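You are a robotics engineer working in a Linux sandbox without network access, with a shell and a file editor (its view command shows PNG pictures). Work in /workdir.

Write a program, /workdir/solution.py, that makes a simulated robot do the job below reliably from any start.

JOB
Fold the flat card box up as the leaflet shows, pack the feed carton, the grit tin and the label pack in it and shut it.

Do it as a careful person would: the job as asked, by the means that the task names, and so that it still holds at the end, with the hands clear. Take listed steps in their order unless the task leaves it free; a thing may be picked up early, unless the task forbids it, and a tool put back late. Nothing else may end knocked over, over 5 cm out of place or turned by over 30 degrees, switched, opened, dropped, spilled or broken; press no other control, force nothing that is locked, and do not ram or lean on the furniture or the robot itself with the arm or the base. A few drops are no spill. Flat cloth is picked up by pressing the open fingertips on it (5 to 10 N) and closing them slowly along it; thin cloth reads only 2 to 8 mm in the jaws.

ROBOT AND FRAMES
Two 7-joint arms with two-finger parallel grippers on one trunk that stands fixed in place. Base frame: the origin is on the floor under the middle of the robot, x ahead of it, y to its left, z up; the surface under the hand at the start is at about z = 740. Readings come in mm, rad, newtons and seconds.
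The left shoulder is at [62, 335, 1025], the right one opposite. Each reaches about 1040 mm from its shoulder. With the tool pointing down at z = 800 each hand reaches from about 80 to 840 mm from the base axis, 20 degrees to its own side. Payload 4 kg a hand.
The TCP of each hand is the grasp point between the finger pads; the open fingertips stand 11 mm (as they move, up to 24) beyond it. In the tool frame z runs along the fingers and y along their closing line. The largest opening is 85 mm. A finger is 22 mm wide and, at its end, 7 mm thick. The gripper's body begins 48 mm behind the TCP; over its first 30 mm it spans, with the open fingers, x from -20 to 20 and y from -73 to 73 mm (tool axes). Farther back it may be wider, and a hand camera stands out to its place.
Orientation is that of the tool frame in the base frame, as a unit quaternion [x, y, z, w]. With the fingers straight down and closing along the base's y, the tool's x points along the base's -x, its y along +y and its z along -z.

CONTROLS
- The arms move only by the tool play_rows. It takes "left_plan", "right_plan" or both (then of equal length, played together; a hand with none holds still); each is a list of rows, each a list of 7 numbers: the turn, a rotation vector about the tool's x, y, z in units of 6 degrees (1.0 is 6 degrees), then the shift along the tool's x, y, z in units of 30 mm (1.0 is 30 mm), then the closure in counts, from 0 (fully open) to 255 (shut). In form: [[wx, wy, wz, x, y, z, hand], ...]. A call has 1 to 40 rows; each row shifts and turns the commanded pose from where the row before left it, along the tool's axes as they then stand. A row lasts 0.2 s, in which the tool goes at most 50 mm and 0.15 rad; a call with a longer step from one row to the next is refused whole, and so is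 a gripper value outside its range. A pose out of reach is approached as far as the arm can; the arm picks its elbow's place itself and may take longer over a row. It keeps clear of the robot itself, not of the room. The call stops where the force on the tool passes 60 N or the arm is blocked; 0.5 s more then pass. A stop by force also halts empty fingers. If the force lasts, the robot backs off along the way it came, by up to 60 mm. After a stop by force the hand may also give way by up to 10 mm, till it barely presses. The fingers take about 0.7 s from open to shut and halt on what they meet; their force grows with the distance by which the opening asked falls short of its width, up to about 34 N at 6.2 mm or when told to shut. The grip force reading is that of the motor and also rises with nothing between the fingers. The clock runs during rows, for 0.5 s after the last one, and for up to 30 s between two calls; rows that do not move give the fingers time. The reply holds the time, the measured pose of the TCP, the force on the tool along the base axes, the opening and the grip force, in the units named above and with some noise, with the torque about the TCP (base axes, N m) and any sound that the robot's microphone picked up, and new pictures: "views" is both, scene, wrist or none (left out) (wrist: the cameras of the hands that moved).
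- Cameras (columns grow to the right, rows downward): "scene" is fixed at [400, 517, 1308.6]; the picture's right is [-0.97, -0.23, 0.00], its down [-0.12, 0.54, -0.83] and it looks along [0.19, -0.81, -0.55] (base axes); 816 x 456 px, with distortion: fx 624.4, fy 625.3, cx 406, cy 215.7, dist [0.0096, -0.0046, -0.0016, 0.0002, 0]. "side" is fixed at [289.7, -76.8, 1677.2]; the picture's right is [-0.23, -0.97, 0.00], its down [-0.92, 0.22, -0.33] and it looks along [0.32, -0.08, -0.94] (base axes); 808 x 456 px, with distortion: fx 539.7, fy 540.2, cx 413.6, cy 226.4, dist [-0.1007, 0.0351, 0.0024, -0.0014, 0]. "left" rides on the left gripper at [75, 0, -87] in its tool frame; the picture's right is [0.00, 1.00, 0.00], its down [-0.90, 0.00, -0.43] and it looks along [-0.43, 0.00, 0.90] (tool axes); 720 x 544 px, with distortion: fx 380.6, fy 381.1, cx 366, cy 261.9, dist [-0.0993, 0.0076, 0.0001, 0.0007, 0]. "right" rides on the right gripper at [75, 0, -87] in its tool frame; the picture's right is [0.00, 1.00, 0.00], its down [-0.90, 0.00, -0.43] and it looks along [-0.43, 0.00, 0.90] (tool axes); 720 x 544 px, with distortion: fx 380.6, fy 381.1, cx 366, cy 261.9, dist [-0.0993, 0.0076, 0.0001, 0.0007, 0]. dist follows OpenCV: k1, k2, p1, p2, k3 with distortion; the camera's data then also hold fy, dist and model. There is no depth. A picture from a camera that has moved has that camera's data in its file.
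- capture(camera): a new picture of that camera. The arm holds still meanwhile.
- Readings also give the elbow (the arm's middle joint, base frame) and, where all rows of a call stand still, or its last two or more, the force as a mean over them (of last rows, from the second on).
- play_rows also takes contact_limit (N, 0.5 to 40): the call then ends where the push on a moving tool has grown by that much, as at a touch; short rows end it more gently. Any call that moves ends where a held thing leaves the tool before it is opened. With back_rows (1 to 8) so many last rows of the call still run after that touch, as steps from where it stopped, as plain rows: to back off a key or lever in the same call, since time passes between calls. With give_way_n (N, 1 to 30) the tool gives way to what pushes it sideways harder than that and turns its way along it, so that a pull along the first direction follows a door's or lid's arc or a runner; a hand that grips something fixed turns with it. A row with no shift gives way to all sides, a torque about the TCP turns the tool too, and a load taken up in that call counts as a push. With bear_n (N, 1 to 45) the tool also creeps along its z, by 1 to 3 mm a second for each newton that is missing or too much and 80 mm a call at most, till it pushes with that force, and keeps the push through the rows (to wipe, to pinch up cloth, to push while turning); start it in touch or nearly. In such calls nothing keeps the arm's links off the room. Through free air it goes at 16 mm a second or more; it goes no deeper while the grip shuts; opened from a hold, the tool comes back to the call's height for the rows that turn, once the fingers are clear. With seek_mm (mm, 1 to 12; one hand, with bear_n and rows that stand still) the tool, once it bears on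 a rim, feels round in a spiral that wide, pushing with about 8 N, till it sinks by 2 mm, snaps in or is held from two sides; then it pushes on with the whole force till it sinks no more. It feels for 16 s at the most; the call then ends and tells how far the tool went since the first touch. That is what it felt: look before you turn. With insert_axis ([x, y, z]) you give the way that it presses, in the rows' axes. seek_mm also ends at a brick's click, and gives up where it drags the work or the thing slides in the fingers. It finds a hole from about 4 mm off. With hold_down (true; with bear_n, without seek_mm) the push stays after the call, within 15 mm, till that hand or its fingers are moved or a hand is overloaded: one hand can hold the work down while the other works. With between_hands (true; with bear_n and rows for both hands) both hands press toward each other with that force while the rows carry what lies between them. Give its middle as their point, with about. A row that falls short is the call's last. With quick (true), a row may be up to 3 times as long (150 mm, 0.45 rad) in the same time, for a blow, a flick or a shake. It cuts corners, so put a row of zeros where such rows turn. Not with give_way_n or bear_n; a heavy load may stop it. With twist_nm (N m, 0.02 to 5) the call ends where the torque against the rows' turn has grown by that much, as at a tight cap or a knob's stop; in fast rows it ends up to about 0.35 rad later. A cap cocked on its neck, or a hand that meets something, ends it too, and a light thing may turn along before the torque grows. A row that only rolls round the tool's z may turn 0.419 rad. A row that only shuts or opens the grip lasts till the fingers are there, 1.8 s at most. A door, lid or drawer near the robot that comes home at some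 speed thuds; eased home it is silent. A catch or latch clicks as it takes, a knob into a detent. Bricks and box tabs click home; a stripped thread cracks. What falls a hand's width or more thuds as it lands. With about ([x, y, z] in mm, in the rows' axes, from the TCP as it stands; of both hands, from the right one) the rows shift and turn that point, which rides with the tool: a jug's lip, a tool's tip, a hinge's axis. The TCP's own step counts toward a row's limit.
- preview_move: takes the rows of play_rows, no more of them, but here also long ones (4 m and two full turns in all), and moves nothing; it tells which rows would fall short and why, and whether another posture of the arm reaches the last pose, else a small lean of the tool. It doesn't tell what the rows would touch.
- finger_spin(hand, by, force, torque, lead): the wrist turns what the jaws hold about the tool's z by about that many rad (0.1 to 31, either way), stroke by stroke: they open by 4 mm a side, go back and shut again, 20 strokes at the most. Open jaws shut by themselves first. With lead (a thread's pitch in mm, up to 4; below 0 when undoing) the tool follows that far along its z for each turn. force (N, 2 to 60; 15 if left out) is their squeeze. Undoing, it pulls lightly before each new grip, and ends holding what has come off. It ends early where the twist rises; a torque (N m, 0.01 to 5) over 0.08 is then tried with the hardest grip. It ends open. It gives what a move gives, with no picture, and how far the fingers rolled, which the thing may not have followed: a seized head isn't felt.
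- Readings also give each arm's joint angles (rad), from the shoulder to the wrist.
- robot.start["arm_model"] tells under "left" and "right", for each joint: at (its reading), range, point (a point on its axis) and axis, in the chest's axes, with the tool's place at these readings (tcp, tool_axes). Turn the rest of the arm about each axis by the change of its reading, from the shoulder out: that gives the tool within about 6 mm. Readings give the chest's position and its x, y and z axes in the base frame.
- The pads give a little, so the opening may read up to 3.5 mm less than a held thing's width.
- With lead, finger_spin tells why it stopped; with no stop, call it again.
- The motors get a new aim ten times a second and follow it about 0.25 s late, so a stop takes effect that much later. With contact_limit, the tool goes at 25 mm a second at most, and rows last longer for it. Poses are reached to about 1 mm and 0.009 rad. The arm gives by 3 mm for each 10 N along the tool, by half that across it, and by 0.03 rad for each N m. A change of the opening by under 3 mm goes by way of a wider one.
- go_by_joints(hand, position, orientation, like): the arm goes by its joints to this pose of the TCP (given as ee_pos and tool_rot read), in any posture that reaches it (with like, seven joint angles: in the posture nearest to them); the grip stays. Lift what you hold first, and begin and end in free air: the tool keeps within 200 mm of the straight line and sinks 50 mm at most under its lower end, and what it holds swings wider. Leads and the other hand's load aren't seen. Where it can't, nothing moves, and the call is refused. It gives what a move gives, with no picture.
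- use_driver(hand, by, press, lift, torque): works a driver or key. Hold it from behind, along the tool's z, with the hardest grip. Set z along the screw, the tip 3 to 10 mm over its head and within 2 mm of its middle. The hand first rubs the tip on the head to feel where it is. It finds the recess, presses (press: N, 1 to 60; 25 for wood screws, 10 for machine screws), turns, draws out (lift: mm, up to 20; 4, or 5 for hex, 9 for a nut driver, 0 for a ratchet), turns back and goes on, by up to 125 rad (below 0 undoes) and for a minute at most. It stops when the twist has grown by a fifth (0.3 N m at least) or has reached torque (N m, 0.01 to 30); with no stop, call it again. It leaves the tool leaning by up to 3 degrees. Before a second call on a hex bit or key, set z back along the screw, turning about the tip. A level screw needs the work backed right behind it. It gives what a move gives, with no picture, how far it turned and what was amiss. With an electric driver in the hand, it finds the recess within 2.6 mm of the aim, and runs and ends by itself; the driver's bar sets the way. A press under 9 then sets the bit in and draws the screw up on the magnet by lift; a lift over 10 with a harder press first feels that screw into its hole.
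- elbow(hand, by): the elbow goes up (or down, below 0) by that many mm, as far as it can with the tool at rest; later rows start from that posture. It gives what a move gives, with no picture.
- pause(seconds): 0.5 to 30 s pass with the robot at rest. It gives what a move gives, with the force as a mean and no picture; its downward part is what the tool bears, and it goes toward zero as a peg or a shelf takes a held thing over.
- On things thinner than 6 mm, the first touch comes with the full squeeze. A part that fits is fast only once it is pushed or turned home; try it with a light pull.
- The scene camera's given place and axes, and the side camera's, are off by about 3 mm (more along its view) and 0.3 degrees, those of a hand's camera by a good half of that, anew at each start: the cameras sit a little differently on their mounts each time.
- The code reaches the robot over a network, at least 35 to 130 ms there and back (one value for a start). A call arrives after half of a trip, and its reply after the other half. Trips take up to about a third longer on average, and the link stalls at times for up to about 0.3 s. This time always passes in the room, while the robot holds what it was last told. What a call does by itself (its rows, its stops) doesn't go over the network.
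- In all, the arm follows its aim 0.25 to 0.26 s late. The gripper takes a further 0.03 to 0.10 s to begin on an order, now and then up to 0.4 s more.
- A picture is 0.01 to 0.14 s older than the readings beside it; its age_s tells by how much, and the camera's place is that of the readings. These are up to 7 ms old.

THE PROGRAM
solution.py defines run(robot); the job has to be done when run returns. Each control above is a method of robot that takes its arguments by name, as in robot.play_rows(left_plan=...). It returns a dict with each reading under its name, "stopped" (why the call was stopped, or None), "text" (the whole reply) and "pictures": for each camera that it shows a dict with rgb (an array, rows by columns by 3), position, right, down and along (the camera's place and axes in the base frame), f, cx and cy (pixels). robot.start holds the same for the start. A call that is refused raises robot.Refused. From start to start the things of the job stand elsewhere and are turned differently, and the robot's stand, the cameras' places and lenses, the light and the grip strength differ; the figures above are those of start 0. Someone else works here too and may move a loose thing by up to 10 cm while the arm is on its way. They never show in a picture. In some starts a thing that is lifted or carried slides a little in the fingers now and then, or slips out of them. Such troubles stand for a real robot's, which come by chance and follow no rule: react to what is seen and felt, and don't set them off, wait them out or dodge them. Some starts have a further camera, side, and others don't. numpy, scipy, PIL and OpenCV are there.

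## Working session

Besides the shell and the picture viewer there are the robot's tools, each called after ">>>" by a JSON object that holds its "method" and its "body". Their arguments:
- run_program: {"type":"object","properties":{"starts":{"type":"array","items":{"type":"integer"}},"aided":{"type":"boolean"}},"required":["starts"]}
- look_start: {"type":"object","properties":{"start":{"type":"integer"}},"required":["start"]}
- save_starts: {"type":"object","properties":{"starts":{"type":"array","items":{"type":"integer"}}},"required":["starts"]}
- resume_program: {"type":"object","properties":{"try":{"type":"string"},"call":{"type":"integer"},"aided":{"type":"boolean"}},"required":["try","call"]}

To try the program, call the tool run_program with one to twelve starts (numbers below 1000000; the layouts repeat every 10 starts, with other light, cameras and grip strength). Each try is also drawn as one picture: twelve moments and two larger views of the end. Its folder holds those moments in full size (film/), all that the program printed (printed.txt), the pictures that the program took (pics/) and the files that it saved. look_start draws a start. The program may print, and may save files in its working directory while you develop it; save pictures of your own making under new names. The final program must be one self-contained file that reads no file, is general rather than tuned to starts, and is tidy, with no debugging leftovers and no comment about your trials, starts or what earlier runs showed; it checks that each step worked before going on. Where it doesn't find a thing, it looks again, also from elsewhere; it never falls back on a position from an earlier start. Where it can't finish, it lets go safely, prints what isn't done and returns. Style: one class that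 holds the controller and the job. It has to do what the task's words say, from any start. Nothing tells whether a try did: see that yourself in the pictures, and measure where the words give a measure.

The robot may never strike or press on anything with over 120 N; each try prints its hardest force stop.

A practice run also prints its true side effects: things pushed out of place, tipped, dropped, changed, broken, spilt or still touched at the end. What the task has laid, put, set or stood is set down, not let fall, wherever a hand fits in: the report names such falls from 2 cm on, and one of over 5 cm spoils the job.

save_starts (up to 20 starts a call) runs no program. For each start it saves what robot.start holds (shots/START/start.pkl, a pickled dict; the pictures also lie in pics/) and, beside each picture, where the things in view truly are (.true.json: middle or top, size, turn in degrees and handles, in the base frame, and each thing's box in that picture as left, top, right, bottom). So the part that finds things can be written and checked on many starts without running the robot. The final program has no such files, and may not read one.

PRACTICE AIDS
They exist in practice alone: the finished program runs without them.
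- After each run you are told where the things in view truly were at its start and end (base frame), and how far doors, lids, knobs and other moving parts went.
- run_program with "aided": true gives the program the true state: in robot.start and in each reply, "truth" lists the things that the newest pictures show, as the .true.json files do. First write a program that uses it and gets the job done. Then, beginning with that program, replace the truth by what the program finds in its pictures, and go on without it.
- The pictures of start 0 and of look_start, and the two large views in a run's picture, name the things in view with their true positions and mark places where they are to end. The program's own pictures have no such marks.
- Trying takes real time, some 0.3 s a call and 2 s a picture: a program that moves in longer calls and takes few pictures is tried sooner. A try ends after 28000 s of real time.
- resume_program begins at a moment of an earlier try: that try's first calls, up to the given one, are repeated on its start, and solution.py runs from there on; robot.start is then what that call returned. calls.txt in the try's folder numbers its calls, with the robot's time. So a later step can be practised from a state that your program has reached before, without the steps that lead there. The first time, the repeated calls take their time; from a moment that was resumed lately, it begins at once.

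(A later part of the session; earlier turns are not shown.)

```bash
cd /workdir; cat src/b_arms.py src/c_eyes.py
```

```text
    # ------------------------------------------------------------------ arms

    def measured(self, hand):
        """Position and rotation of the TCP in the base frame."""
        return (np.array(self.reading[hand + "_ee_pos"], float),
                Rotation.from_quat(self.reading[hand + "_tool_rot"]).as_matrix())

    def here(self, hand):
        """The measured pose of a hand in the box frame."""
        (origin, axes), (position, rotation) = self.frame(), self.measured(hand)
        tip = position + rotation[:, 2] * fingertip_reach(self.gap[hand])
        return Pose((tip - origin) @ axes, rotation[:, 2] @ axes, rotation[:, 0] @ axes, self.gap[hand])

    def force(self, hand):
        """The force on a hand in the box frame."""
        return np.array(self.reading[hand + "_force"]) @ self.frame()[1]

    def to_base(self, pose, state=None):
        """A pose as the TCP's position and rotation in the base frame, and the opening."""
        origin, axes = self.frame("box", state)
        rotation = tool_axes(axes @ pose.along, axes @ pose.camera)
        return origin + axes @ pose.tip - rotation[:, 2] * fingertip_reach(pose.gap), rotation, pose.gap

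    def note(self, reply):
        self.reading = reply
        self.clicks += sum(line.count("click") for line in reply["text"].splitlines() if "heard" in line)
        return reply

    def follow(self, hand, goals, step=35, carrying=False, **options):
        """Takes the TCP along straight lines through base-frame goals, in rows of at most step mm.

        Tells whether a touch, asked for by contact_limit, ended the move.
        """
        (position, rotation), rows, track = self.aim[hand], [], []
        for goal, facing, gap in goals:
            spin = Rotation.from_matrix(rotation.T @ facing).as_rotvec()
            count = int(max(np.linalg.norm(goal - position) / step, np.linalg.norm(spin) / 0.12)) + 1
            shift, closure = (goal - position) / count, np.clip((85.5 - gap) / 0.335, 0, 255)
            for _ in range(count):
                rows.append(np.r_[np.degrees(spin / count) / 6, shift @ rotation / 30, closure].tolist())
                position, rotation = position + shift, rotation @ cv2.Rodrigues(spin / count)[0]
                track.append((position, rotation, gap))
        for first in range(0, len(rows), 40):
            reply = self.note(self.robot.play_rows(**{hand + "_plan": rows[first:first + 40]}, **options))
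            *self.aim[hand], self.gap[hand] = track[:first + 40][-1]
            if reply["stopped"]:
                self.aim = {each: self.measured(each) for each in HANDS}
                if "contact_limit" in options and "as was asked" in reply["text"]:
                    return True
                row = re.search(r"stopped in row (\d+)", reply["text"])
                if carrying or not row or "left the tool" not in reply["text"]:
                    raise Setback(reply["stopped"])
                # Pinched card has slid out of the jaws, as it may; the stop has eased the other hand too.
                if self.holder:
                    self.bear(*self.holder)
                return self.follow(hand, track[first + int(row.group(1)) - 1:], step, **options)
            if "out of reach" in reply["text"]:
                self.aim[hand] = self.measured(hand)
                return self.follow(hand, track[first + 40:], step, carrying, **options)
        return False

    def move(self, hand, *poses, **options):
        return self.follow(hand, [self.to_base(pose) for pose in poses], **options)

    def set_gap(self, hand, gap):
        self.follow(hand, [(*self.aim[hand], gap)] * 3)

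    def travel(self, hand, goal, height=110, **options):
        """Goes up, over and down to a pose in free air, and takes up the measured pose there."""
        over = [shifted(pose, max(0, height - pose.tip[2]) * Z) for pose in (self.here(hand), goal)]
        self.move(hand, *over, goal, goal, **options)
        self.aim[hand] = self.measured(hand)

    def bear(self, hand, force):
        """Presses the fingertips straight down on what is just under them with that force."""
        axes = self.frame()[1]
        for _ in range(8):
            felt, (position, rotation) = self.force(hand), self.aim[hand]
            if np.linalg.norm(force * Z - felt) < 2 + 0.1 * force:
                return
            shift = 3 * Z if felt[2] < 2 else rotation @ (GIVE * (axes @ (force * Z - felt) @ rotation))
            self.follow(hand, [(position - shift, rotation, 0)], step=6)
        if self.force(hand)[2] < 0.7 * force:
            raise Setback("nothing to bear on")

    def hold(self, hand, spot, lean, force):
        """Holds the box down at a spot, with shut fingers that lean their tips toward Y."""
        pose = Pose(spot + 7 * abs(sin(lean)) * Z, down(lean))
        self.travel(hand, shifted(pose, 15 * Z))
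        self.move(hand, shifted(pose, -2 * Z), step=6)
        self.holder = hand, force
        self.bear(hand, force)
        if abs(self.here(hand).tip[2] - pose.tip[2]) > 6:
            raise Setback("the holding hand isn't on the card")

    def let_go(self):
        """Eases the holding hand without dragging the box, and lifts it off."""
        if self.holder:
            hand, self.holder = self.holder[0], None
            self.move(hand, self.here(hand), shifted(self.here(hand), 20 * Z), step=8)

    def lookout(self, hand):
        """The pose over its own end of the box where a hand waits, and from where it sees the box."""
        y, lean = (-170, 18) if hand == self.front else (250, -18)
        return Pose(point(-60, y, 190), down(lean, 25))

    def park(self, *hands):
        for hand in hands:
            if np.linalg.norm(self.here(hand).tip - self.lookout(hand).tip) > 25:
                self.travel(hand, self.lookout(hand), 170)

    def retreat(self):
        """Takes both hands off the box, from wherever they are."""
        self.let_go()
        for hand in sorted(HANDS, key=lambda each: -self.here(each).tip[2]):
            here = self.here(hand)
            if self.reading[hand + "_finger_gap"] > 1.5 and here.tip[2] < 150:
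                here = here._replace(gap=min(85, self.reading[hand + "_finger_gap"] + 10))
            try:
                self.move(hand, here, here, here, shifted(here, -30 * here.along), step=12)
                self.park(hand)
            except Setback as setback:
                print(f"The {hand} hand was stopped on its way out: {setback}")
    # ------------------------------------------------------------------ pictures

    def make_view(self, hand, picture):
        """Takes the lens's distortion out of a picture and sorts its pixels by colour."""
        lens = np.array([[picture["f"], 0, picture["cx"]], [0, picture.get("fy", picture["f"]), picture["cy"]], [0, 0, 1]])
        pinhole = lens * [[0.9, 1, 1], [1, 0.9, 1], [1, 1, 1]]
        rgb = cv2.undistort(np.ascontiguousarray(picture["rgb"]), lens,
                            np.array(picture.get("dist", np.zeros(5)), float), None, pinhole)
        rgb = cv2.GaussianBlur(rgb.astype(np.float32), (0, 0), 0.7)
        red, green = np.moveaxis(-np.diff(np.log(rgb + 8), axis=2), 2, 0)
        light = rgb.max(axis=2)
        bluish = (red < -0.05) & (red > -0.4) & (green < 0.05) & (light > 70)
        if bluish.mean() > 0.03:
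            self.table_colour[hand] = [np.median(part[bluish]) for part in (red, green, light)]
        table_red, table_green, table_light = self.table_colour[hand]
        warm = (red - table_red + green - table_green) / 0.7
        hue = red - table_red - green + table_green
        lit = light > 0.3 * table_light
        plain = lit & (hue > -0.3) & (hue < 0.2)
        leaf = (light > 0.12 * table_light) & (hue < -0.2) & (red - table_red < 0.12)
        yellow = lit & ~leaf & (red - table_red > 0.1)
        pale = plain & (light > 0.75 * table_light)
        # Each map is +1 on its thing, -1 on what may lie round it and 0 where that can't be told.
        maps = {
            "box": np.where(plain, np.clip(2 * warm - 1, -1, 1), 0),
            "label pack": np.where(yellow, np.clip((-hue - 0.45) / 0.15, -1, 1), -1.0 * lit),
            "grit tin": np.where(lit, np.clip((hue - 0.3) / 0.15, -1, 1), 0),
            "feed carton": np.where(leaf, 1, np.where(pale, np.clip(2.2 - np.abs(warm - 0.57) / 0.12, -1, 1), -1.0 * plain)),
            "green": leaf,
        }
        view = {"hand": hand, "lens": pinhole, "place": np.array(picture["position"], float),
                "axes": np.array([picture["right"], picture["down"], picture["along"]], float),
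                "maps": {name: values.astype(np.float32) for name, values in maps.items()}}
        if self.ground is not None:
            # Card is told by its colour only against the bare table.
            rows, columns = np.indices(light.shape)
            rays = np.dstack([columns, rows, np.ones_like(rows)]) @ np.linalg.inv(pinhole).T @ view["axes"]
            hits = view["place"] + rays * (self.state["table"] - view["place"][2]) / np.minimum(rays[..., 2:], -0.01)
            view["maps"]["box"] *= self.read_map(self.ground, hits)
        return view

    @staticmethod
    def project(view, points, state):
        """Pixels of base-frame points, with what is known of the camera's error on its mount."""
        error = np.array([state[view["hand"], i] for i in range(6)])
        local = (points - view["place"]) @ view["axes"].T - error[:3]
        local = local + np.cross(np.radians(error[3:]), local)
        return (local @ view["lens"].T)[..., :2] / np.maximum(local[..., 2:], 10)

    @staticmethod
    def sample(values, pixels):
        pixels = pixels.astype(np.float32)
        return cv2.remap(values, pixels[..., 0], pixels[..., 1], cv2.INTER_LINEAR)

    @staticmethod
    def read_map(values, points):
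        """The values of a map of the room under base-frame points."""
        cells = np.clip(np.round((points[..., :2] - MAP_CORNER) / CELL).astype(int), 0, np.array(values.shape) - 1)
        return values[cells[..., 0], cells[..., 1]]

    def from_above(self, view, name, height, cell):
        """One of a view's maps laid on a level plane; rows run along x and columns along y."""
        grid = np.meshgrid(*[np.arange(a, a + n, cell) for a, n in zip(MAP_CORNER, MAP_SIZE)], indexing="ij")
        points = np.stack([*grid, np.full_like(grid[0], self.state["table"] + height)], axis=-1)
        return self.sample(view["maps"][name], self.project(view, points, self.state))

    # ------------------------------------------------------------------ models and their fit to pictures

    def frame(self, thing="box", state=None):
        """Origin and axes of a thing. The box's axes are mirrored where its lid lies to the right."""
        state = state or self.state
        axes = turn(Z, state[thing, "yaw"])
        if thing == "box":
            axes = axes * [self.mirror, 1, 1]
        return np.array([state[thing, "x"], state[thing, "y"], state["table"] + state[thing, "z"]]), axes

    @staticmethod
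    def folded(state):
        """The corners of each panel in the box frame, with the creases at the state's angles."""
        placed, solids = {None: (np.eye(3), np.zeros(3))}, {}
        for name, (parent, crease, way, outline) in PANELS.items():
            rotation, shift = placed[parent]
            if crease is not None:
                pivot, bend = crease + CARD / 2 * Z, turn(np.cross(way, Z), state[name])
                rotation, shift = rotation @ bend, shift + rotation @ (pivot - bend @ pivot)
            placed[name] = rotation, shift
            solids[name] = np.array([(x, y, z) for z in (0, CARD) for x, y in outline]) @ rotation.T + shift
        return solids

    def solids(self, thing, state=None, as_seen=True):
        """A thing as convex solids in the base frame. The tin is known by the red disc on its top."""
        state = state or self.state
        origin, axes = self.frame(thing, state)
        if thing == "box":
            parts = self.folded(state).values()
        elif thing == "grit tin":
            radius, levels = (19, [18]) if as_seen else (25, [0, 18])
            parts = [np.array([(radius * cos(a), radius * sin(a), z) for z in levels for a in range(0, 360, 20)])]
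        else:
            parts = [(np.array(list(itertools.product((-0.5, 0.5), (-0.5, 0.5), (0, 1)))) * ITEMS[thing])]
        return [origin + part @ axes.T for part in parts]

    @staticmethod
    def cover(shape, outlines):
        """The mask of the convex hulls of some sets of pixels."""
        mask = np.zeros(shape, np.uint8)
        for pixels in outlines:
            hull = cv2.convexHull(np.round(np.clip(pixels, -5000, 5000) * 8).astype(np.int32))
            cv2.fillConvexPoly(mask, hull, 1, shift=3)
        return mask

    def edge_matches(self, thing, view, span):
        """Looks across the model's outline for the thing's edge, up to span pixels away.

        Gives the corners that each point lies between, its share of the second, the outward
        normal and the way to the edge; and how many points the picture speaks against.
        """
        values = view["maps"][thing]
        outlines = [self.project(view, part, self.state) for part in self.solids(thing)]
        corners, found, first = np.vstack(outlines), [], 0
        for pixels in outlines:
            hull = cv2.convexHull(pixels.astype(np.float32), returnPoints=False).ravel()
            for a, b in zip(hull, np.roll(hull, -1)):
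                along = pixels[b] - pixels[a]
                count = int(min(np.linalg.norm(along), 600) / 5 + 0.7)
                normal = np.array([along[1], -along[0]]) / max(np.linalg.norm(along), 1e-6)
                found += [(first + a, first + b, (i + 0.5) / count, *normal) for i in range(count)]
            first += len(pixels)
        found = np.array(found).reshape(-1, 5)
        if not len(found):
            return np.zeros((0, 6)), 0
        share, normals = found[:, 2:3], found[:, 3:]
        points = corners[found[:, 0].astype(int)] * (1 - share) + corners[found[:, 1].astype(int)] * share
        line = points[:, None] + np.arange(-span - 5, span + 6)[:, None] * normals[:, None]
        middle = span + 5
        outer = self.sample(self.cover(values.shape, outlines), line[:, middle + 2:middle + 8]).max(axis=1) == 0
        windows = np.lib.stride_tricks.sliding_window_view(self.sample(values, line), 11, axis=1)
        inside, outside = windows[..., :3].mean(axis=2), windows[..., 8:].mean(axis=2)
        steep = windows[..., 2:5].mean(axis=2) - windows[..., 6:9].mean(axis=2)
        score = np.where((inside > 0.35) & (outside < -0.35), steep - 0.02 * np.abs(np.arange(-span, span + 1)), -9)
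        rows, best = np.arange(len(found)), score.argmax(axis=1)
        high, low = inside[rows, best], outside[rows, best]
        level = np.clip((windows[rows, best, 3:8] - low[:, None]) / np.maximum(high - low, 0.1)[:, None], 0, 1)
        good = outer & (score[rows, best] > 0.6)
        against = outer & ~good & ((inside[:, span] < -0.6) | (outside[:, span] > 0.8))
        return np.column_stack([found, best - span + level.sum(axis=1) - 2.5])[good], against.sum()

    def fit(self, thing, views, free=None, spans=(12, 6, 3, 3)):
        """Fits a thing's place, and the free values within their given spreads, to its outline.

        Gives the share of the visible outline that agrees.
        """
        spreads = {(thing, "x"): 20, (thing, "y"): 20, (thing, "yaw"): 10, **(free or {})}
        keys, scale = list(spreads), np.array(list(spreads.values()), float)
        start = np.array([self.state[key] for key in keys])
        for span in spans:
            states = [self.state] + [{**self.state, key: self.state[key] + 0.05} for key in keys]
            models = [np.vstack(self.solids(thing, state)) for state in states]
            slopes, misses, against = [], [], 0
            for view in views:
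                matches, wrong = self.edge_matches(thing, view, span)
                pixels = np.array([self.project(view, model, state) for model, state in zip(models, states)])
                moved, share = (pixels[1:] - pixels[0]) / 0.05, matches[:, 2:3]
                moved = moved[:, matches[:, 0].astype(int)] * (1 - share) + moved[:, matches[:, 1].astype(int)] * share
                slopes.append((moved * matches[:, 3:5]).sum(axis=2).T)
                misses.append(matches[:, 5])
                against += wrong
            slopes, misses = np.vstack(slopes), np.concatenate(misses)
            if len(misses) < (40 if thing == "box" else 10):
                return 0.0
            values, step = np.array([self.state[key] for key in keys]), np.zeros(len(keys))
            for _ in range(4):
                weights = 0.2 / (1 + ((misses - slopes @ step) / (span / 3)) ** 2)
                step = np.linalg.solve(slopes.T @ (slopes * weights[:, None]) + np.diag(scale ** -2),
                                       slopes.T @ (misses * weights) + (start - values) / scale ** 2)
            self.state.update(zip(keys, values + step))
        return float((np.abs(misses - slopes @ step) < 2.5).sum() / (len(misses) + against))

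    def search(self, thing, views, turns, within=None):
        """Slides and turns the thing's outline over the table and leaves it where it matches best."""
        cell, band, half, height = (4, 4, 90, CARD) if thing == "box" else (1.5, 5, 50, ITEMS[thing][2])
        height += self.state[thing, "z"]
        maps = np.array([self.from_above(view, thing, height, cell) for view in views])
        seen = np.pad(maps.sum(axis=0) / np.maximum((maps != 0).sum(axis=0), 1), half).astype(np.float32)
        allowed = np.ones(maps.shape[1:], bool)
        if thing == "feed carton":
            green = np.max([self.from_above(view, "green", height, cell) for view in views], axis=0)
            allowed = cv2.blur(green, (25, 25)) > 0.12
        origin, lens, best = self.frame(thing)[0], views[0]["place"], (-1.0, None, None)
        if within:
            rows, columns = np.indices(allowed.shape) * cell + (MAP_CORNER - origin[:2])[:, None, None]
            allowed &= np.hypot(rows, columns) < within
        for yaw in self.state[thing, "yaw"] + np.array(turns):
            outlines = []
            for part in self.solids(thing, {**self.state, (thing, "yaw"): yaw}):
                if thing == "box":
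                    part = lens + (part - lens) * (lens[2] - origin[2] - height) / (lens[2] - part[:, 2:])
                outlines.append(((part - origin)[:, :2] / cell + half)[:, ::-1])
            mask = self.cover((2 * half + 1,) * 2, outlines)
            disc = cv2.getStructuringElement(cv2.MORPH_ELLIPSE, (2 * band + 1,) * 2)
            inside, ring = mask - 0.7 * cv2.erode(mask, disc), cv2.dilate(mask, disc) - mask
            pattern = (inside / inside.sum() - ring / ring.sum()).astype(np.float32) / 2
            scores = np.where(allowed, cv2.matchTemplate(seen, pattern, cv2.TM_CCORR), -1)
            if scores.max() > best[0]:
                best = scores.max(), MAP_CORNER + cell * np.array(np.unravel_index(scores.argmax(), scores.shape)), yaw
        if best[0] < (0.3 if thing == "box" else 0.4):
            return 0.0
        self.state.update({(thing, "x"): best[1][0], (thing, "y"): best[1][1], (thing, "yaw"): best[2]})
        return float(best[0])


    def scan(self, view, panels, angles):
        """Sets creases to the angle at which the box's outline covers most card and least table."""
        values, expected = view["maps"]["box"], self.state[panels[0]]

        def agreement(angle):
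            state = {**self.state, **dict.fromkeys(panels, angle)}
            mask = self.cover(values.shape, [self.project(view, part, state) for part in self.solids("box", state)])
            return values[mask > 0].sum() - abs(angle - expected)

        self.state.update(dict.fromkeys(panels, float(max(angles, key=agreement))))
```

```bash
cd /workdir; cat src/d_look.py
```

```text
    # ------------------------------------------------------------------ looking

    def view_from(self, hand, pose, height=170):
        self.travel(hand, pose, height)
        return self.make_view(hand, self.robot.capture(camera=hand)["pictures"][hand])

    def survey(self):
        """Turns both cameras forward, finds the blank and the things, and maps the table."""
        views = [self.make_view(hand, self.robot.start["pictures"][hand]) for hand in HANDS]
        rotation = tool_axes(down(0, 36), X)
        for hand in sorted(HANDS, key=lambda each: -abs(self.measured(each)[0][1])):
            position = point(470, np.sign(SHOULDERS[hand][1]) * 200, self.state["table"] + 290)
            self.note(self.robot.go_by_joints(hand=hand, position=position.tolist(), like=POSTURE,
                                              orientation=Rotation.from_matrix(rotation).as_quat().tolist()))
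            self.aim[hand] = position, rotation
            self.set_gap(hand, 0)
        views += [self.make_view(hand, self.robot.capture(camera=hand)["pictures"][hand]) for hand in HANDS]
        if not self.search("box", views[2:], range(0, 360, 4)) or self.fit("box", views[2:]) < 0.7:
            raise Setback("the flat box isn't in sight")
        if cos(self.state["box", "yaw"]) < 0:
            self.mirror, self.front, self.back = -1, "left", "right"
        for thing in ITEMS:
            self.locate(thing, views[2:])
        self.map_table(views)
        self.calibrate(views)

    def map_table(self, views):
        """Maps where the table is bare, and how high what stands on or beside it may be."""
        maps = np.array([self.from_above(view, "box", 0, CELL) for view in views])
        bare = ((maps < -0.5).any(axis=0)).astype(np.uint8)
        bare = cv2.morphologyEx(bare, cv2.MORPH_OPEN, np.ones((5, 5), np.uint8))
        _, labels, sizes, _ = cv2.connectedComponentsWithStats(bare)
        bare = np.isin(labels, 1 + np.flatnonzero(sizes[1:, cv2.CC_STAT_AREA] > 0.1 * sizes[1:, cv2.CC_STAT_AREA].max()))
        top = self.cover(bare.shape, [np.argwhere(bare)[:, ::-1]]) > 0
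        loose = self.cover(bare.shape, [self.on_map(part) for thing in ["box", *self.found]
                                        for part in self.solids(thing, as_seen=False)])
        self.ground = top & (bare | (cv2.dilate(loose, np.ones((11, 11), np.uint8)) > 0))
        self.ground = cv2.morphologyEx(self.ground.astype(np.uint8), cv2.MORPH_CLOSE, np.ones((9, 9), np.uint8)) > 0
        # Before the table there is nothing. What hides it from some place on may lean back from there.
        rows = np.arange(len(top))[:, None]
        last_bare = np.maximum.accumulate(np.where(self.ground, rows, -1), axis=0)
        leaning = np.where(last_bare < 0, 45, np.minimum(1.7 * CELL * (rows - last_bare) + 8, 250))
        self.relief = np.where(self.ground | (rows < np.flatnonzero(top.any(axis=1))[0] + 15), 0, leaning)

    def calibrate(self, views):
        """Feels the table's height, and fits the cameras' errors to all views of the flat blank."""
        hand = max(HANDS, key=lambda each: self.spare_reach(each, Pose(point(0, 0, 0))))
        self.park(self.front, self.back)
        self.look(hand)
        self.travel(hand, Pose(30 * Z))
        if not self.move(hand, Pose(-25 * Z), contact_limit=4):
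            raise Setback("no table under the blank")
        self.bear(hand, 8)
        self.state["table"] += self.here(hand).tip[2] - CARD
        views = views + [self.view_from(each, self.lookout(each)) for each in (hand, *set(HANDS) - {hand})]
        self.find_box(views[-1])
        state, steady = dict(self.state), []
        for view in views:
            if self.fit("box", [view]) > 0.8 and np.linalg.norm(self.frame()[0] - self.frame("box", state)[0]) < 7:
                steady.append(view)
            self.state = dict(state)
        errors = {(each, i): 1.5 if i < 3 else 0.18 for each in HANDS for i in range(6)}
        if steady:
            self.fit("box", steady, errors)

    def find_box(self, view, *creases):
        """Fits the box to a view, measuring the named creases anew; searches where it has been moved."""
        before = dict(self.state)
        for moved in (False, True):
            if moved and not self.search("box", [view], range(-48, 49, 4), within=160):
                break
            self.fit("box", [view], spans=(12, 6))
            for panels in creases:
                self.scan(view, panels.split("+"), range(0, 112, 3))
            bent = {name: 3 for name, (_, crease, _, _) in PANELS.items() if crease is not None and self.state[name] > 8}
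            if self.fit("box", [view], bent, spans=(6, 3, 3)) > 0.75:
                return True
            self.state = dict(before)
        return False

    def look(self, hand, *creases):
        """Measures the box's place, and the named creases, with a hand's camera."""
        for shift in (0 * X, point(70, 0, 50), point(-40, 0, 90)):
            view = self.view_from(hand, shifted(self.lookout(hand), shift))
            if self.find_box(view, *creases):
                return view
        raise Setback("the box can't be made out")

    def locate(self, thing, views, within=None):
        """Finds a thing to pack in the views; its place stays as it was where they don't show it."""
        before = dict(self.state)
        turns = [0] if thing == "grit tin" else range(0, 180, 10)
        if self.search(thing, views, turns, within) and self.fit(thing, views, spans=(8, 4, 3)) > 0.55:
            self.found.add(thing)
            return True
        self.state = before
        return False

    # ------------------------------------------------------------------ room and reach

    @staticmethod
    def on_map(points):
        """Base-frame points as pixels of a map of the room."""
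        return ((points[:, :2] - MAP_CORNER) / CELL)[:, ::-1]

    def heights(self, things, margin):
        """The map of heights over the table, with some things on it and all grown by a margin."""
        heights = self.relief.astype(np.float32)
        for thing in things:
            for part in self.solids(thing, as_seen=False):
                top = part[:, 2].max() - self.state["table"]
                heights = np.maximum(heights, top * self.cover(heights.shape, [self.on_map(part)]))
        size = 2 * round(margin / CELL) + 1
        return cv2.dilate(heights.astype(np.float32), cv2.getStructuringElement(cv2.MORPH_ELLIPSE, (size, size)))

    def placed(self, points, places=None):
        """Box-frame points in the base frame, for each of some places (x, y, yaw) of the box."""
        if places is None:
            origin, axes = self.frame()
            return origin + points @ axes.T
        (x, y, yaw), (across, along, up) = places.T[..., None], (points * [self.mirror, 1, 1]).T
        return np.stack(np.broadcast_arrays(x + across * cos(yaw) - along * sin(yaw),
                                            y + across * sin(yaw) + along * cos(yaw), self.state["table"] + up), axis=-1)

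    def spare_reach(self, hand, pose, places=None):
        """How much farther out or in a hand's wrist could go than a pose takes it."""
        wrist = self.placed((pose.tip - TIP_TO_WRIST * unit(pose.along))[None], places)[..., 0, :]
        return np.minimum(ARM_REACH - np.linalg.norm(wrist - SHOULDERS[hand], axis=-1), wrist[..., 0] - NEAREST_WRIST)

    def is_clear(self, points, heights, places=None):
        return (self.read_map(heights, self.placed(points, places)) <= np.maximum(points[:, 2], 0)).all(axis=-1)

    def stage_fits(self, stage, places, heights):
        """For each place of the box, the least spare reach in a stage; below 0 where it can't be done."""
        spare = np.full(len(places), 60.0)
        for role, pose in STAGE_POSES[stage]:
            hands = {"front": [self.front], "back": [self.back], "either": HANDS}[role]
            spare = np.minimum(spare, np.max([self.spare_reach(hand, pose, places) for hand in hands], axis=0))
            points = gripper_points(pose)
            clear = self.is_clear(points[::3], heights, places) & self.is_clear(points[:4], heights, places)
            if pose.tip[2] < CARD:
                clear &= self.read_map(self.ground, self.placed(points[:4], places)).all(axis=-1)
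            spare[~clear] = -100
        return spare

    def choose_place(self, stage):
        """A place for the box that suits this stage and as many later ones as can be, or None to stay."""
        now = np.array([self.state["box", key] for key in ("x", "y", "yaw")])
        square = 180 * round(now[2] / 180)
        places = np.array([now, *itertools.product(range(440, 700, 10), range(-280, 281, 14), range(square - 24, square + 25, 6))])
        outline = np.vstack([np.linspace(part, np.roll(part, 1, axis=0), 5).reshape(-1, 3)
                             for part in self.folded(self.state).values()])
        outline = np.unique(np.round(outline[:, :2] / 12), axis=0) * 12 @ np.eye(2, 3)
        stages = list(STAGE_POSES)[list(STAGE_POSES).index(stage):]
        if self.stage_fits(stage, places[:1], self.heights(self.found, 4))[0] >= 0:
            return None
        for margin in (16, 10, 4):
            heights = self.heights(self.found, margin)
            able = places[self.stage_fits(stage, places, heights) >= 0]
            able = able[self.read_map(self.ground, self.placed(point(-75, 0, 0)[None], able))[:, 0]]
            able = able[self.is_clear(outline, heights, able)]
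            on_the_way = self.heights(self.found, 0)
            for share in (0.25, 0.5, 0.75):
                able = able[self.is_clear(outline, on_the_way, now + share * (able - now))]
            if len(able):
                spare = np.minimum.accumulate([self.stage_fits(each, able, heights) for each in stages])
                merit = np.where(spare >= 0, 100 + spare, 0).sum(axis=0) - np.abs(able[:, 2] - square)
                return able[np.argmax(merit - 0.05 * np.linalg.norm(able - now, axis=1))]
        return None
```

```bash
cd /workdir; cat src/e_fold.py src/h_job.py dev/harness.py
```

```text
    # ------------------------------------------------------------------ ways to work card

    def make_room(self, stage):
        """Slides the box by its near side to where the stage can be done."""
        for _ in range(3):
            place = self.choose_place(stage)
            if place is None:
                return
            there = {**self.state, ("box", "x"): place[0], ("box", "y"): place[1], ("box", "yaw"): place[2]}
            pose = Pose(point(-82, 0, 27), down(), Y, 34)
            hand = max(HANDS, key=lambda each: min(self.spare_reach(each, pose), self.spare_reach(each, pose, place[None])[0]))
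            pose = pose._replace(camera=Y if hand == self.back else -Y)
            self.let_go()
            self.park(*HANDS)
            self.look(hand)
            self.travel(hand, shifted(pose, 40 * Z))
            self.move(hand, pose, step=15)
            self.set_gap(hand, 0)
            try:
                self.follow(hand, [self.to_base(pose._replace(gap=0), there)], step=14, carrying=True)
                self.state = there
            finally:
                self.set_gap(hand, pose.gap)
            self.look(hand)
            self.park(*HANDS)

    @staticmethod
    def face_at(spot, out, along, camera):
        """The pose of shut fingers whose narrow side, turned away from out, has its end at the spot."""
        return Pose(spot + 11 * np.sign(camera @ out) * tool_axes(along, camera)[:, 0], along, camera)

    def lift_edge(self, hand, crease, out, width, along, camera, clear=0):
        """Raises a flat panel: the fingers press against its edge and carry it up by friction."""
        lean = turn(np.cross(Z, out), 1.8)
        edge = (crease + width * out) * [1, 1, 0]

        def at(spot):
            return self.face_at(spot, out, lean @ along, lean @ camera)

        self.travel(hand, at(edge + (6 + clear) * out + 22 * Z))
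        aim = edge + 5 * out + 0.5 * Z
        self.move(hand, at(edge + (6 + clear) * out + 4 * Z), at(edge + 6 * out + 4 * Z), at(aim), step=15)
        while self.force(hand)[2] < 2.5 and aim[2] > -4:
            aim = aim - 1.5 * Z
            self.move(hand, at(aim))
        for slack in (5, 0, 0, 0, 0):
            push = self.force(hand) @ out
            if push > 13.5:
                break
            aim = aim - out * min(14, 0.9 * (15 - push) + slack)
            self.move(hand, at(aim), step=4)
            if (self.here(hand).tip - at(edge).tip) @ out < -9:
                raise Setback("the fingers didn't meet the edge")
        offset = (self.here(hand).tip - at(edge).tip) @ out
        preload = offset - (aim - edge) @ out
        arc = [edge + (offset - width + (width - preload) * cos(a)) * out + (width - 0.4 * preload) * sin(a) * Z
               for a in (0, 1, 2, 3.5, 5, 7, 9, 12, *range(15, 56, 4))]
        self.move(hand, *map(at, arc), step=10)
        raised = np.linalg.norm(self.force(hand)) > 4
        self.move(hand, at(edge + (6 + clear / 2) * out + arc[-1][2] * Z), step=10)
        if not raised:
            raise Setback("the edge slid off the fingers")

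    def overbend(self, hand, crease, out, width, along, camera, start, top, dwell=0):
        """Pushes a raised panel over past its angle, since card springs back, and eases it back."""
        def at(angle, away=0):
            if angle <= 90:
                spot = crease + (width * cos(angle) + 1.5 * sin(angle) + away) * out
                spot[2] = max(3, crease[2] + width * sin(angle) - 10.5)
            else:
                spot = crease + (width - 10) * (cos(angle) * out + sin(angle) * Z) + 1.5 * (sin(angle) * out - cos(angle) * Z)
            return self.face_at(spot, out, along, camera)

        self.travel(hand, shifted(at(start, 8), 30 * Z), 80)
        self.move(hand, at(start, 8), *map(at, np.arange(start + 20, top, 10)), at(top), at(top), step=20)
        if dwell:
            self.note(self.robot.pause(seconds=dwell))
        self.move(hand, *map(at, np.arange(top, 49, -6)), at(50, 8), step=20)

    @staticmethod
    def jaws_at(outer, gap, lean):
        """The pose of jaws that close in the Y-Z plane, by the tip of the finger toward -Y."""
        return Pose(np.array(outer, float) + gap / 2 * ray(lean), down(lean), X, gap)

    @staticmethod
    def jaws_between(outer, inner):
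        """The pose of jaws whose fingertips are at two points of a Y-Z plane."""
        span = np.array(inner, float) - outer
        return Pose(outer + span / 2, point(0, span[2], -span[1]), X, np.linalg.norm(span))

    # ------------------------------------------------------------------ folding

    def hold_floor(self, hand):
        end = 1 if hand == self.back else -1
        if not self.holder or self.holder[0] != hand:
            self.let_go()
            self.park(*HANDS)
            self.look(hand)
            self.hold(hand, point(0, 45 * end, CARD), -45 * end, 38)

    def fold_side(self, name):
        side, out = name + " side", X if name == "far" else -X
        if name == "far":
            self.make_room("far side")
        ends = {self.front: 1, self.back: -1}
        hand = max(ends, key=lambda each: min(40, self.spare_reach(each, Pose(147 * out + 45 * ends[each] * Y, down(10 * ends[each])))))
        end, along = ends[hand], down(10 * ends[hand])
        self.hold_floor(self.back if hand == self.front else self.front)
        self.look(hand, side)
        if self.state[side] < 14:
            self.lift_edge(hand, 81.5 * out + point(0, 45 * end, 1.5), out, 48.5, along, X)
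            self.state[side] = 25
        if self.state[side] < 81:
            self.overbend(hand, 81.5 * out + point(0, -10 * end, 1.5), out, 48.5, along, X,
                          max(0, self.state[side] - 25), 150, 20)
            self.state[side] = 86
            self.look(hand, side)
        if self.state[side] < 81:
            raise Setback(f"it stands at {self.state[side]:.0f} degrees only")

    def fold_ear(self, name, place):
        """Wraps an ear round the end of its side: one finger stays on the side, one sweeps the ear."""
        ear, sign, end = f"{name} {place} ear", 1 if name == "far" else -1, 1 if place == "back" else -1
        self.make_room(place + " ears")
        if place == "front":
            hand, top = self.front, 150
            self.hold_floor(self.back)
        else:
            hand, top = self.back, 170
            self.hold_front_wall(45, 15)
        self.look(hand)
        upright = np.clip(self.state[name + " side"], 80, 89)

        def at(angle, gap=None, away=0):
            gap = gap or np.interp(angle, [60, 90, 135, 150, 170], [66, 54, 31, 22, 10])
            slope, half = upright + (89 - upright) * angle / 170, angle / 2
            up, inward = point(sign * cos(slope), 0, sin(slope)), point(-sign * sin(slope), 0, cos(slope))
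            middle = inward * cos(half) - end * Y * sin(half)
            radius = (gap / 2 - 1.5 * sin(half)) / cos(half) if angle < 165 else 36
            corner = point(81.5 * sign, 68.5 * end, 1.5) + 24 * up
            return Pose(corner + middle * (radius * sin(half) - 1.5 * cos(half) - 11 - away), -up, -sign * middle, gap)

        sweep = [angle for angle in (*range(0, 151, 15), 160, 170) if angle <= top]
        start, leave = at(0, away=20), at(75, away=6)._replace(gap=68)
        self.travel(hand, shifted(start, -45 * start.along))
        self.move(hand, start, *map(at, sweep), *[at(top)] * 5, step=20)
        self.move(hand, *map(at, sweep[:4:-1]), leave, shifted(leave, -55 * leave.along), step=20)
        self.state[ear] = 0.6 * (top - 13)
        self.look(hand, ear)
        if self.state[ear] < 50:
            raise Setback("it still sticks out")

    def fold_inner_wall(self):
        hand, creases = self.front, "wall top+inner wall"
        self.make_room("front wall")
        self.hold_floor(self.back)
        self.look(hand, creases)
        if self.state["wall top"] + self.state["inner wall"] < 14:
            self.lift_edge(hand, point(0, -123.5, 1.5), -Y, 50, -Z, -Y)
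        self.overbend(hand, point(0, -126.5, 3), -Y, 47, -Z, -Y, 0, 160)
        self.state["wall top"] = self.state["inner wall"] = 40
        self.look(hand, creases)
        if self.state["wall top"] + self.state["inner wall"] < 50:
            raise Setback("it lies too flat")

    def fold_front_wall(self):
        """Stands the front wall up, rolls the inner wall over the ears and locks its tabs."""
        hand = self.front
        self.hold_floor(self.back)
        self.look(hand, "front wall")
        if self.state["front wall"] < 14:
            self.lift_edge(hand, point(0, -71.5, 1.5), -Y, 57, -Z, -Y, clear=25)
            self.state["front wall"] = 25
            self.look(hand, "front wall")
        if self.state["front wall"] < 14:
            raise Setback("it lies too flat")
        self.clicks = 0
        self.travel(hand, self.jaws_at((0, -160, 50), 85, 52))
        rising = [(0, -71.5 - 29 * cos(a) - 1.5 * sin(a) + a / 22.5, 1.5 + 29 * sin(a) - 1.5 * cos(a)) for a in (35, 50, 65, 80, 90)]
        self.move(hand, *[self.jaws_at(spot, 85, 52) for spot in ((0, -135, 14), (0, -118, 12))], step=30)
        self.move(hand, *[self.jaws_at(spot, 85, 52) for spot in rising], step=5)
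        rolling = [self.jaws_at((0, -69, 29), gap, 52) for gap in (75, 65, 58)]
        rolling += [self.jaws_between(point(0, -69, 28), point(0, -66.5 + 29 * cos(a) + 1.5 * sin(a), 57 - 29 * sin(a) + 1.5 * cos(a)))
                    for a in (-15, 0, *range(10, 71, 10))]
        self.move(hand, *[pose for pose in rolling for _ in range(2)], step=15)
        self.move(hand, *[self.jaws_at((0, y, z), gap, 0) for y, z, gap in ((-73, 32, 22), (-73, 32, 28), (-73, 32, 34), (-74, 24, 40), (-74, 12, 44))], step=15)
        self.move(hand, *[self.jaws_at((0, -73.5, 15.4 - gap / 10), gap, 0) for gap in (34, 28, 24, 20, 16, 12, 8, 0) for _ in range(3)])
        self.move(hand, *[self.jaws_at((0, -74, z), 14, 0) for z in (15.4, 15.4, 15.4, 22)])
        for across in (0, 35, -35):
            self.press_tabs(hand, across)
            if self.clicks >= 2:
                break
        self.move(hand, *[self.here(hand)._replace(gap=35)] * 3, shifted(self.here(hand), 70 * Z)._replace(gap=35))
        self.state.update({"front wall": 90, "wall top": 85, "inner wall": 95, "near front ear": 90, "far front ear": 90})
        self.look(hand, "front wall")
        if self.state["front wall"] < 80 or self.clicks < 2:
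            raise Setback("its tabs haven't clicked home")

    def press_tabs(self, hand, across):
        """With the double wall between the jaws, leans the hand over till its palm bears on the wall's top."""
        def at(height, tilt=55, gap=14, y=-67.0):
            return Pose(point(across + 0.2 * (tilt - 55) + 11 * cos(tilt), y, height + 11 * sin(tilt)), down(0, tilt), X, gap)

        self.move(hand, *[at(20, tilt) for tilt in (15, 30, 45, 55) if down(0, tilt)[0] >= self.here(hand).along[0] - 0.1], at(14))
        self.set_gap(hand, 7.5)
        for height in range(13, -15, -3):
            self.move(hand, at(height, gap=7.5, y=-67.5))
            if self.force(hand)[2] > 45 or self.clicks >= 2:
                break
        self.set_gap(hand, 20)
        self.move(hand, at(22, y=-68.3, gap=20), step=10)

    def hold_front_wall(self, lean, force):
        if self.holder != (self.front, force):
            self.let_go()
            self.park(*HANDS)
            self.look(self.front)
            self.hold(self.front, point(0, -66 + 2 * (lean < 50), WALL_TOP), lean, force)

    def hold_lid(self):
        self.make_room("wings")
        if self.holder != (self.front, 38):
            self.let_go()
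            self.park(*HANDS)
            self.look(self.front)
            self.hold(self.front, point(0, 160, CARD), 22, 38)

    def fold_wing(self, name):
        wing, out, hand = name + " wing", X if name == "far" else -X, self.back
        self.hold_lid()
        self.look(hand, wing)
        crease = 77 * out + point(0, 210, 1.5)
        if self.state[wing] < 14:
            self.lift_edge(hand, crease, out, 41, down(-10), X)
            self.state[wing] = 25
        self.overbend(hand, crease, out, 41, down(-10), X, np.clip(self.state[wing] - 25, 0, 50), 165, 3)
        self.state[wing] = 96
        self.look(hand, wing)
        if self.state[wing] < 88:
            raise Setback(f"it stands at {self.state[wing]:.0f} degrees only")

    def fold_flap(self):
        hand, crease = self.back, point(0, 253.5, 1.5)
        self.hold_lid()
        self.look(hand, "flap")
        if self.state["flap"] < 14:
            self.lift_edge(hand, crease, Y, 41, -Z, Y)
        self.overbend(hand, crease, Y, 41, -Z, Y, 0, 116)
        self.state["flap"] = 58
        self.look(hand, "flap")
        if self.state["flap"] < 40:
            raise Setback(f"it stands at {self.state['flap']:.0f} degrees only")

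    # ------------------------------------------------------------------ the job

    def steps(self):
        """The job's steps in their order: what each does, its method and that method's arguments."""
        steps = [("finding the box and the things", self.survey)]
        steps += [(f"folding the {name} side", self.fold_side, name) for name in ("near", "far")]
        steps += [(f"folding the {name} front ear", self.fold_ear, name, "front") for name in ("near", "far")]
        steps += [("folding the inner wall", self.fold_inner_wall), ("locking the front wall", self.fold_front_wall)]
        steps += [(f"folding the {name} back ear", self.fold_ear, name, "back") for name in ("near", "far")]
        steps += [(f"folding the {name} wing", self.fold_wing, name) for name in ("far", "near")]
        steps += [("folding the lid's flap", self.fold_flap)]
        return steps

    def attempt(self, name, method, *arguments):
        """Tries a step a few times, taking the hands away after each setback."""
        for _ in range(4):
            try:
                method(*arguments)
                return True
            except (Setback, self.robot.Refused) as setback:
                print(f"Setback in {name}: {setback}")
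                self.retreat()
        return False

    def run(self):
        steps = self.steps()
        while steps and self.attempt(*steps[0]):
            steps.pop(0)
        print("Not done: " + "; ".join(step[0] for step in steps) if steps else "The box is folded, packed and shut.")


def run(robot):
    BoxPacker(robot).run()


# ---------------------------------------------------------------- DEV HARNESS
import pickle, base64, zlib, time, traceback
np.set_printoptions(precision=1, suppress=True, linewidth=220)
class Spy:
    def __init__(s, r): s._r=r; s.start=r.start; s.Refused=r.Refused; s.n=0; s.truth={}; s.log=open('log.txt','w'); s.take(r.start); s.t=0
    def take(s, r):
        for t in r.get('truth') or []: s.truth[t['name']]=t
    def __getattr__(s, k):
        f=getattr(s._r,k)
        def g(**kw):
            s.n+=1; r=f(**kw); s.take(r); s.t=r.get('t',s.t)
            for l in r['text'].split('\n'):
                if l and not l.startswith(('t:','left_','right_','chest','left joints','right joints')) and k!='capture': s.say('   !',l[:160])
            return r
        return g
    def say(s,*a): print(s.n,*a,file=s.log,flush=True)
class Dev(BoxPacker):
    def tname(s,p):
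        p=p.replace('near','left' if s.mirror>0 else 'right').replace('far','right' if s.mirror>0 else 'left').replace('wing','lid wing')
        return 'flat card box '+('lid flap' if p=='flap' else p)
    def report(s,tag):
        T=s.robot.truth; S=s.state; out=''
        if 'flat card box' in T:
            t=T['flat card box']; e=(s.frame()[0]-t['centre'])@s.frame()[1]
            out+=f" err {e[0]:.1f} {e[1]:.1f} yaw {(S['box','yaw']-t['yaw']+180)%360-180:.1f}"
        for p in PANELS:
            t=T.get(s.tname(p),{}).get('now')
            if S[p]>3 or (t or 0)>3: out+=f" {''.join(w[0] for w in p.split())}{'l' if p=='flap' else ''}={S[p]:.0f}"+(f"/{t:.0f}" if t is not None else '')
        s.robot.say(tag,np.array([S['box',k] for k in ('x','y','yaw')]),out)
    def fit(s,*a,**k):
        s.q=super().fit(*a,**k); return s.q
    def find_box(s,v,*c):
        r=super().find_box(v,*c); s.report(f"look {v['hand'][0]} {c} {r} q{s.q:.2f}"); return r
    def locate(s,thing,*a,**k):
        s.q=-1; r=super().locate(thing,*a,**k); S=s.state; t=s.robot.truth.get(thing)
        s.robot.say('locate',thing,r,f'q{s.q:.2f}',np.array([S[thing,k] for k in ('x','y','z','yaw')]),t and (t['centre'],t['yaw'],t.get('tilt')),(s.frame(thing)[0]-s.frame()[0])@s.frame()[1]); return r
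    def follow(s,hand,goals,*a,**k):
        import sys
        f=sys._getframe(1)
        while f.f_code.co_name in ('move','follow','set_gap'): f=f.f_back
        try: return super().follow(hand,goals,*a,**k)
        finally:
            if goals:
                o=[h for h in HANDS if h!=hand][0]
                s.robot.say(f"  {f.f_code.co_name} {hand[0]} tip{s.here(hand).tip} d{(s.measured(hand)[0]-goals[-1][0])@s.frame()[1]} F{s.force(hand)} g{s.reading[hand+'_finger_gap']}"+(f" oF{s.force(o)}" if s.holder and s.holder[0]==o else ''))
    def choose_place(s,stage):
        p=super().choose_place(stage)
        if p is not None: print(s.robot.n,'place',stage,p)
        s.robot.say('place',stage,p); return p
    def attempt(s,name,method,*a):
        d={k:v for k,v in s.__dict__.items() if k not in('robot','reading')}
        open(f'state_{s.robot.n:04d}.txt','w').write(base64.b64encode(zlib.compress(pickle.dumps((name,d)))).decode())
        print(s.robot.n,f'{s.robot.t:.0f}s',name); s.robot.say('=====',name)
        r=super().attempt(name,method,*a); s.report('end')
        if name.startswith('finding'): s.robot.say('cal',s.state['table'],[np.array([s.state[h,i]*(1 if i<3 else 10) for i in range(6)]) for h in HANDS]); cv2.imwrite('relief.png',np.dstack([s.ground*255,np.clip(s.heights(['box',*s.found],0)*3,0,255),s.relief]).astype(np.uint8))
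        return r
    def retreat(s):
        s.robot.say('RETREAT',traceback.format_exc()[-200:].split('\n')[-2]); print('  at call',s.robot.n); super().retreat()
    def steps(s):
        st=super().steps(); names=[x[0] for x in st]
        a=names.index(s.first) if getattr(s,'first',None) else 0
        b=[i for i,n in enumerate(names) if UNTIL and UNTIL in n]
        return st[a:b[0]+1 if b else None]
def run(robot):
    d=Dev(Spy(robot))
    if STATE:
        name,dd=pickle.loads(zlib.decompress(base64.b64decode(STATE))); d.__dict__.update(dd); d.first=name
    t=time.process_time()
    d.run(); print('calls',d.robot.n,'t',d.robot.t,'cpu',round(time.process_time()-t))
```

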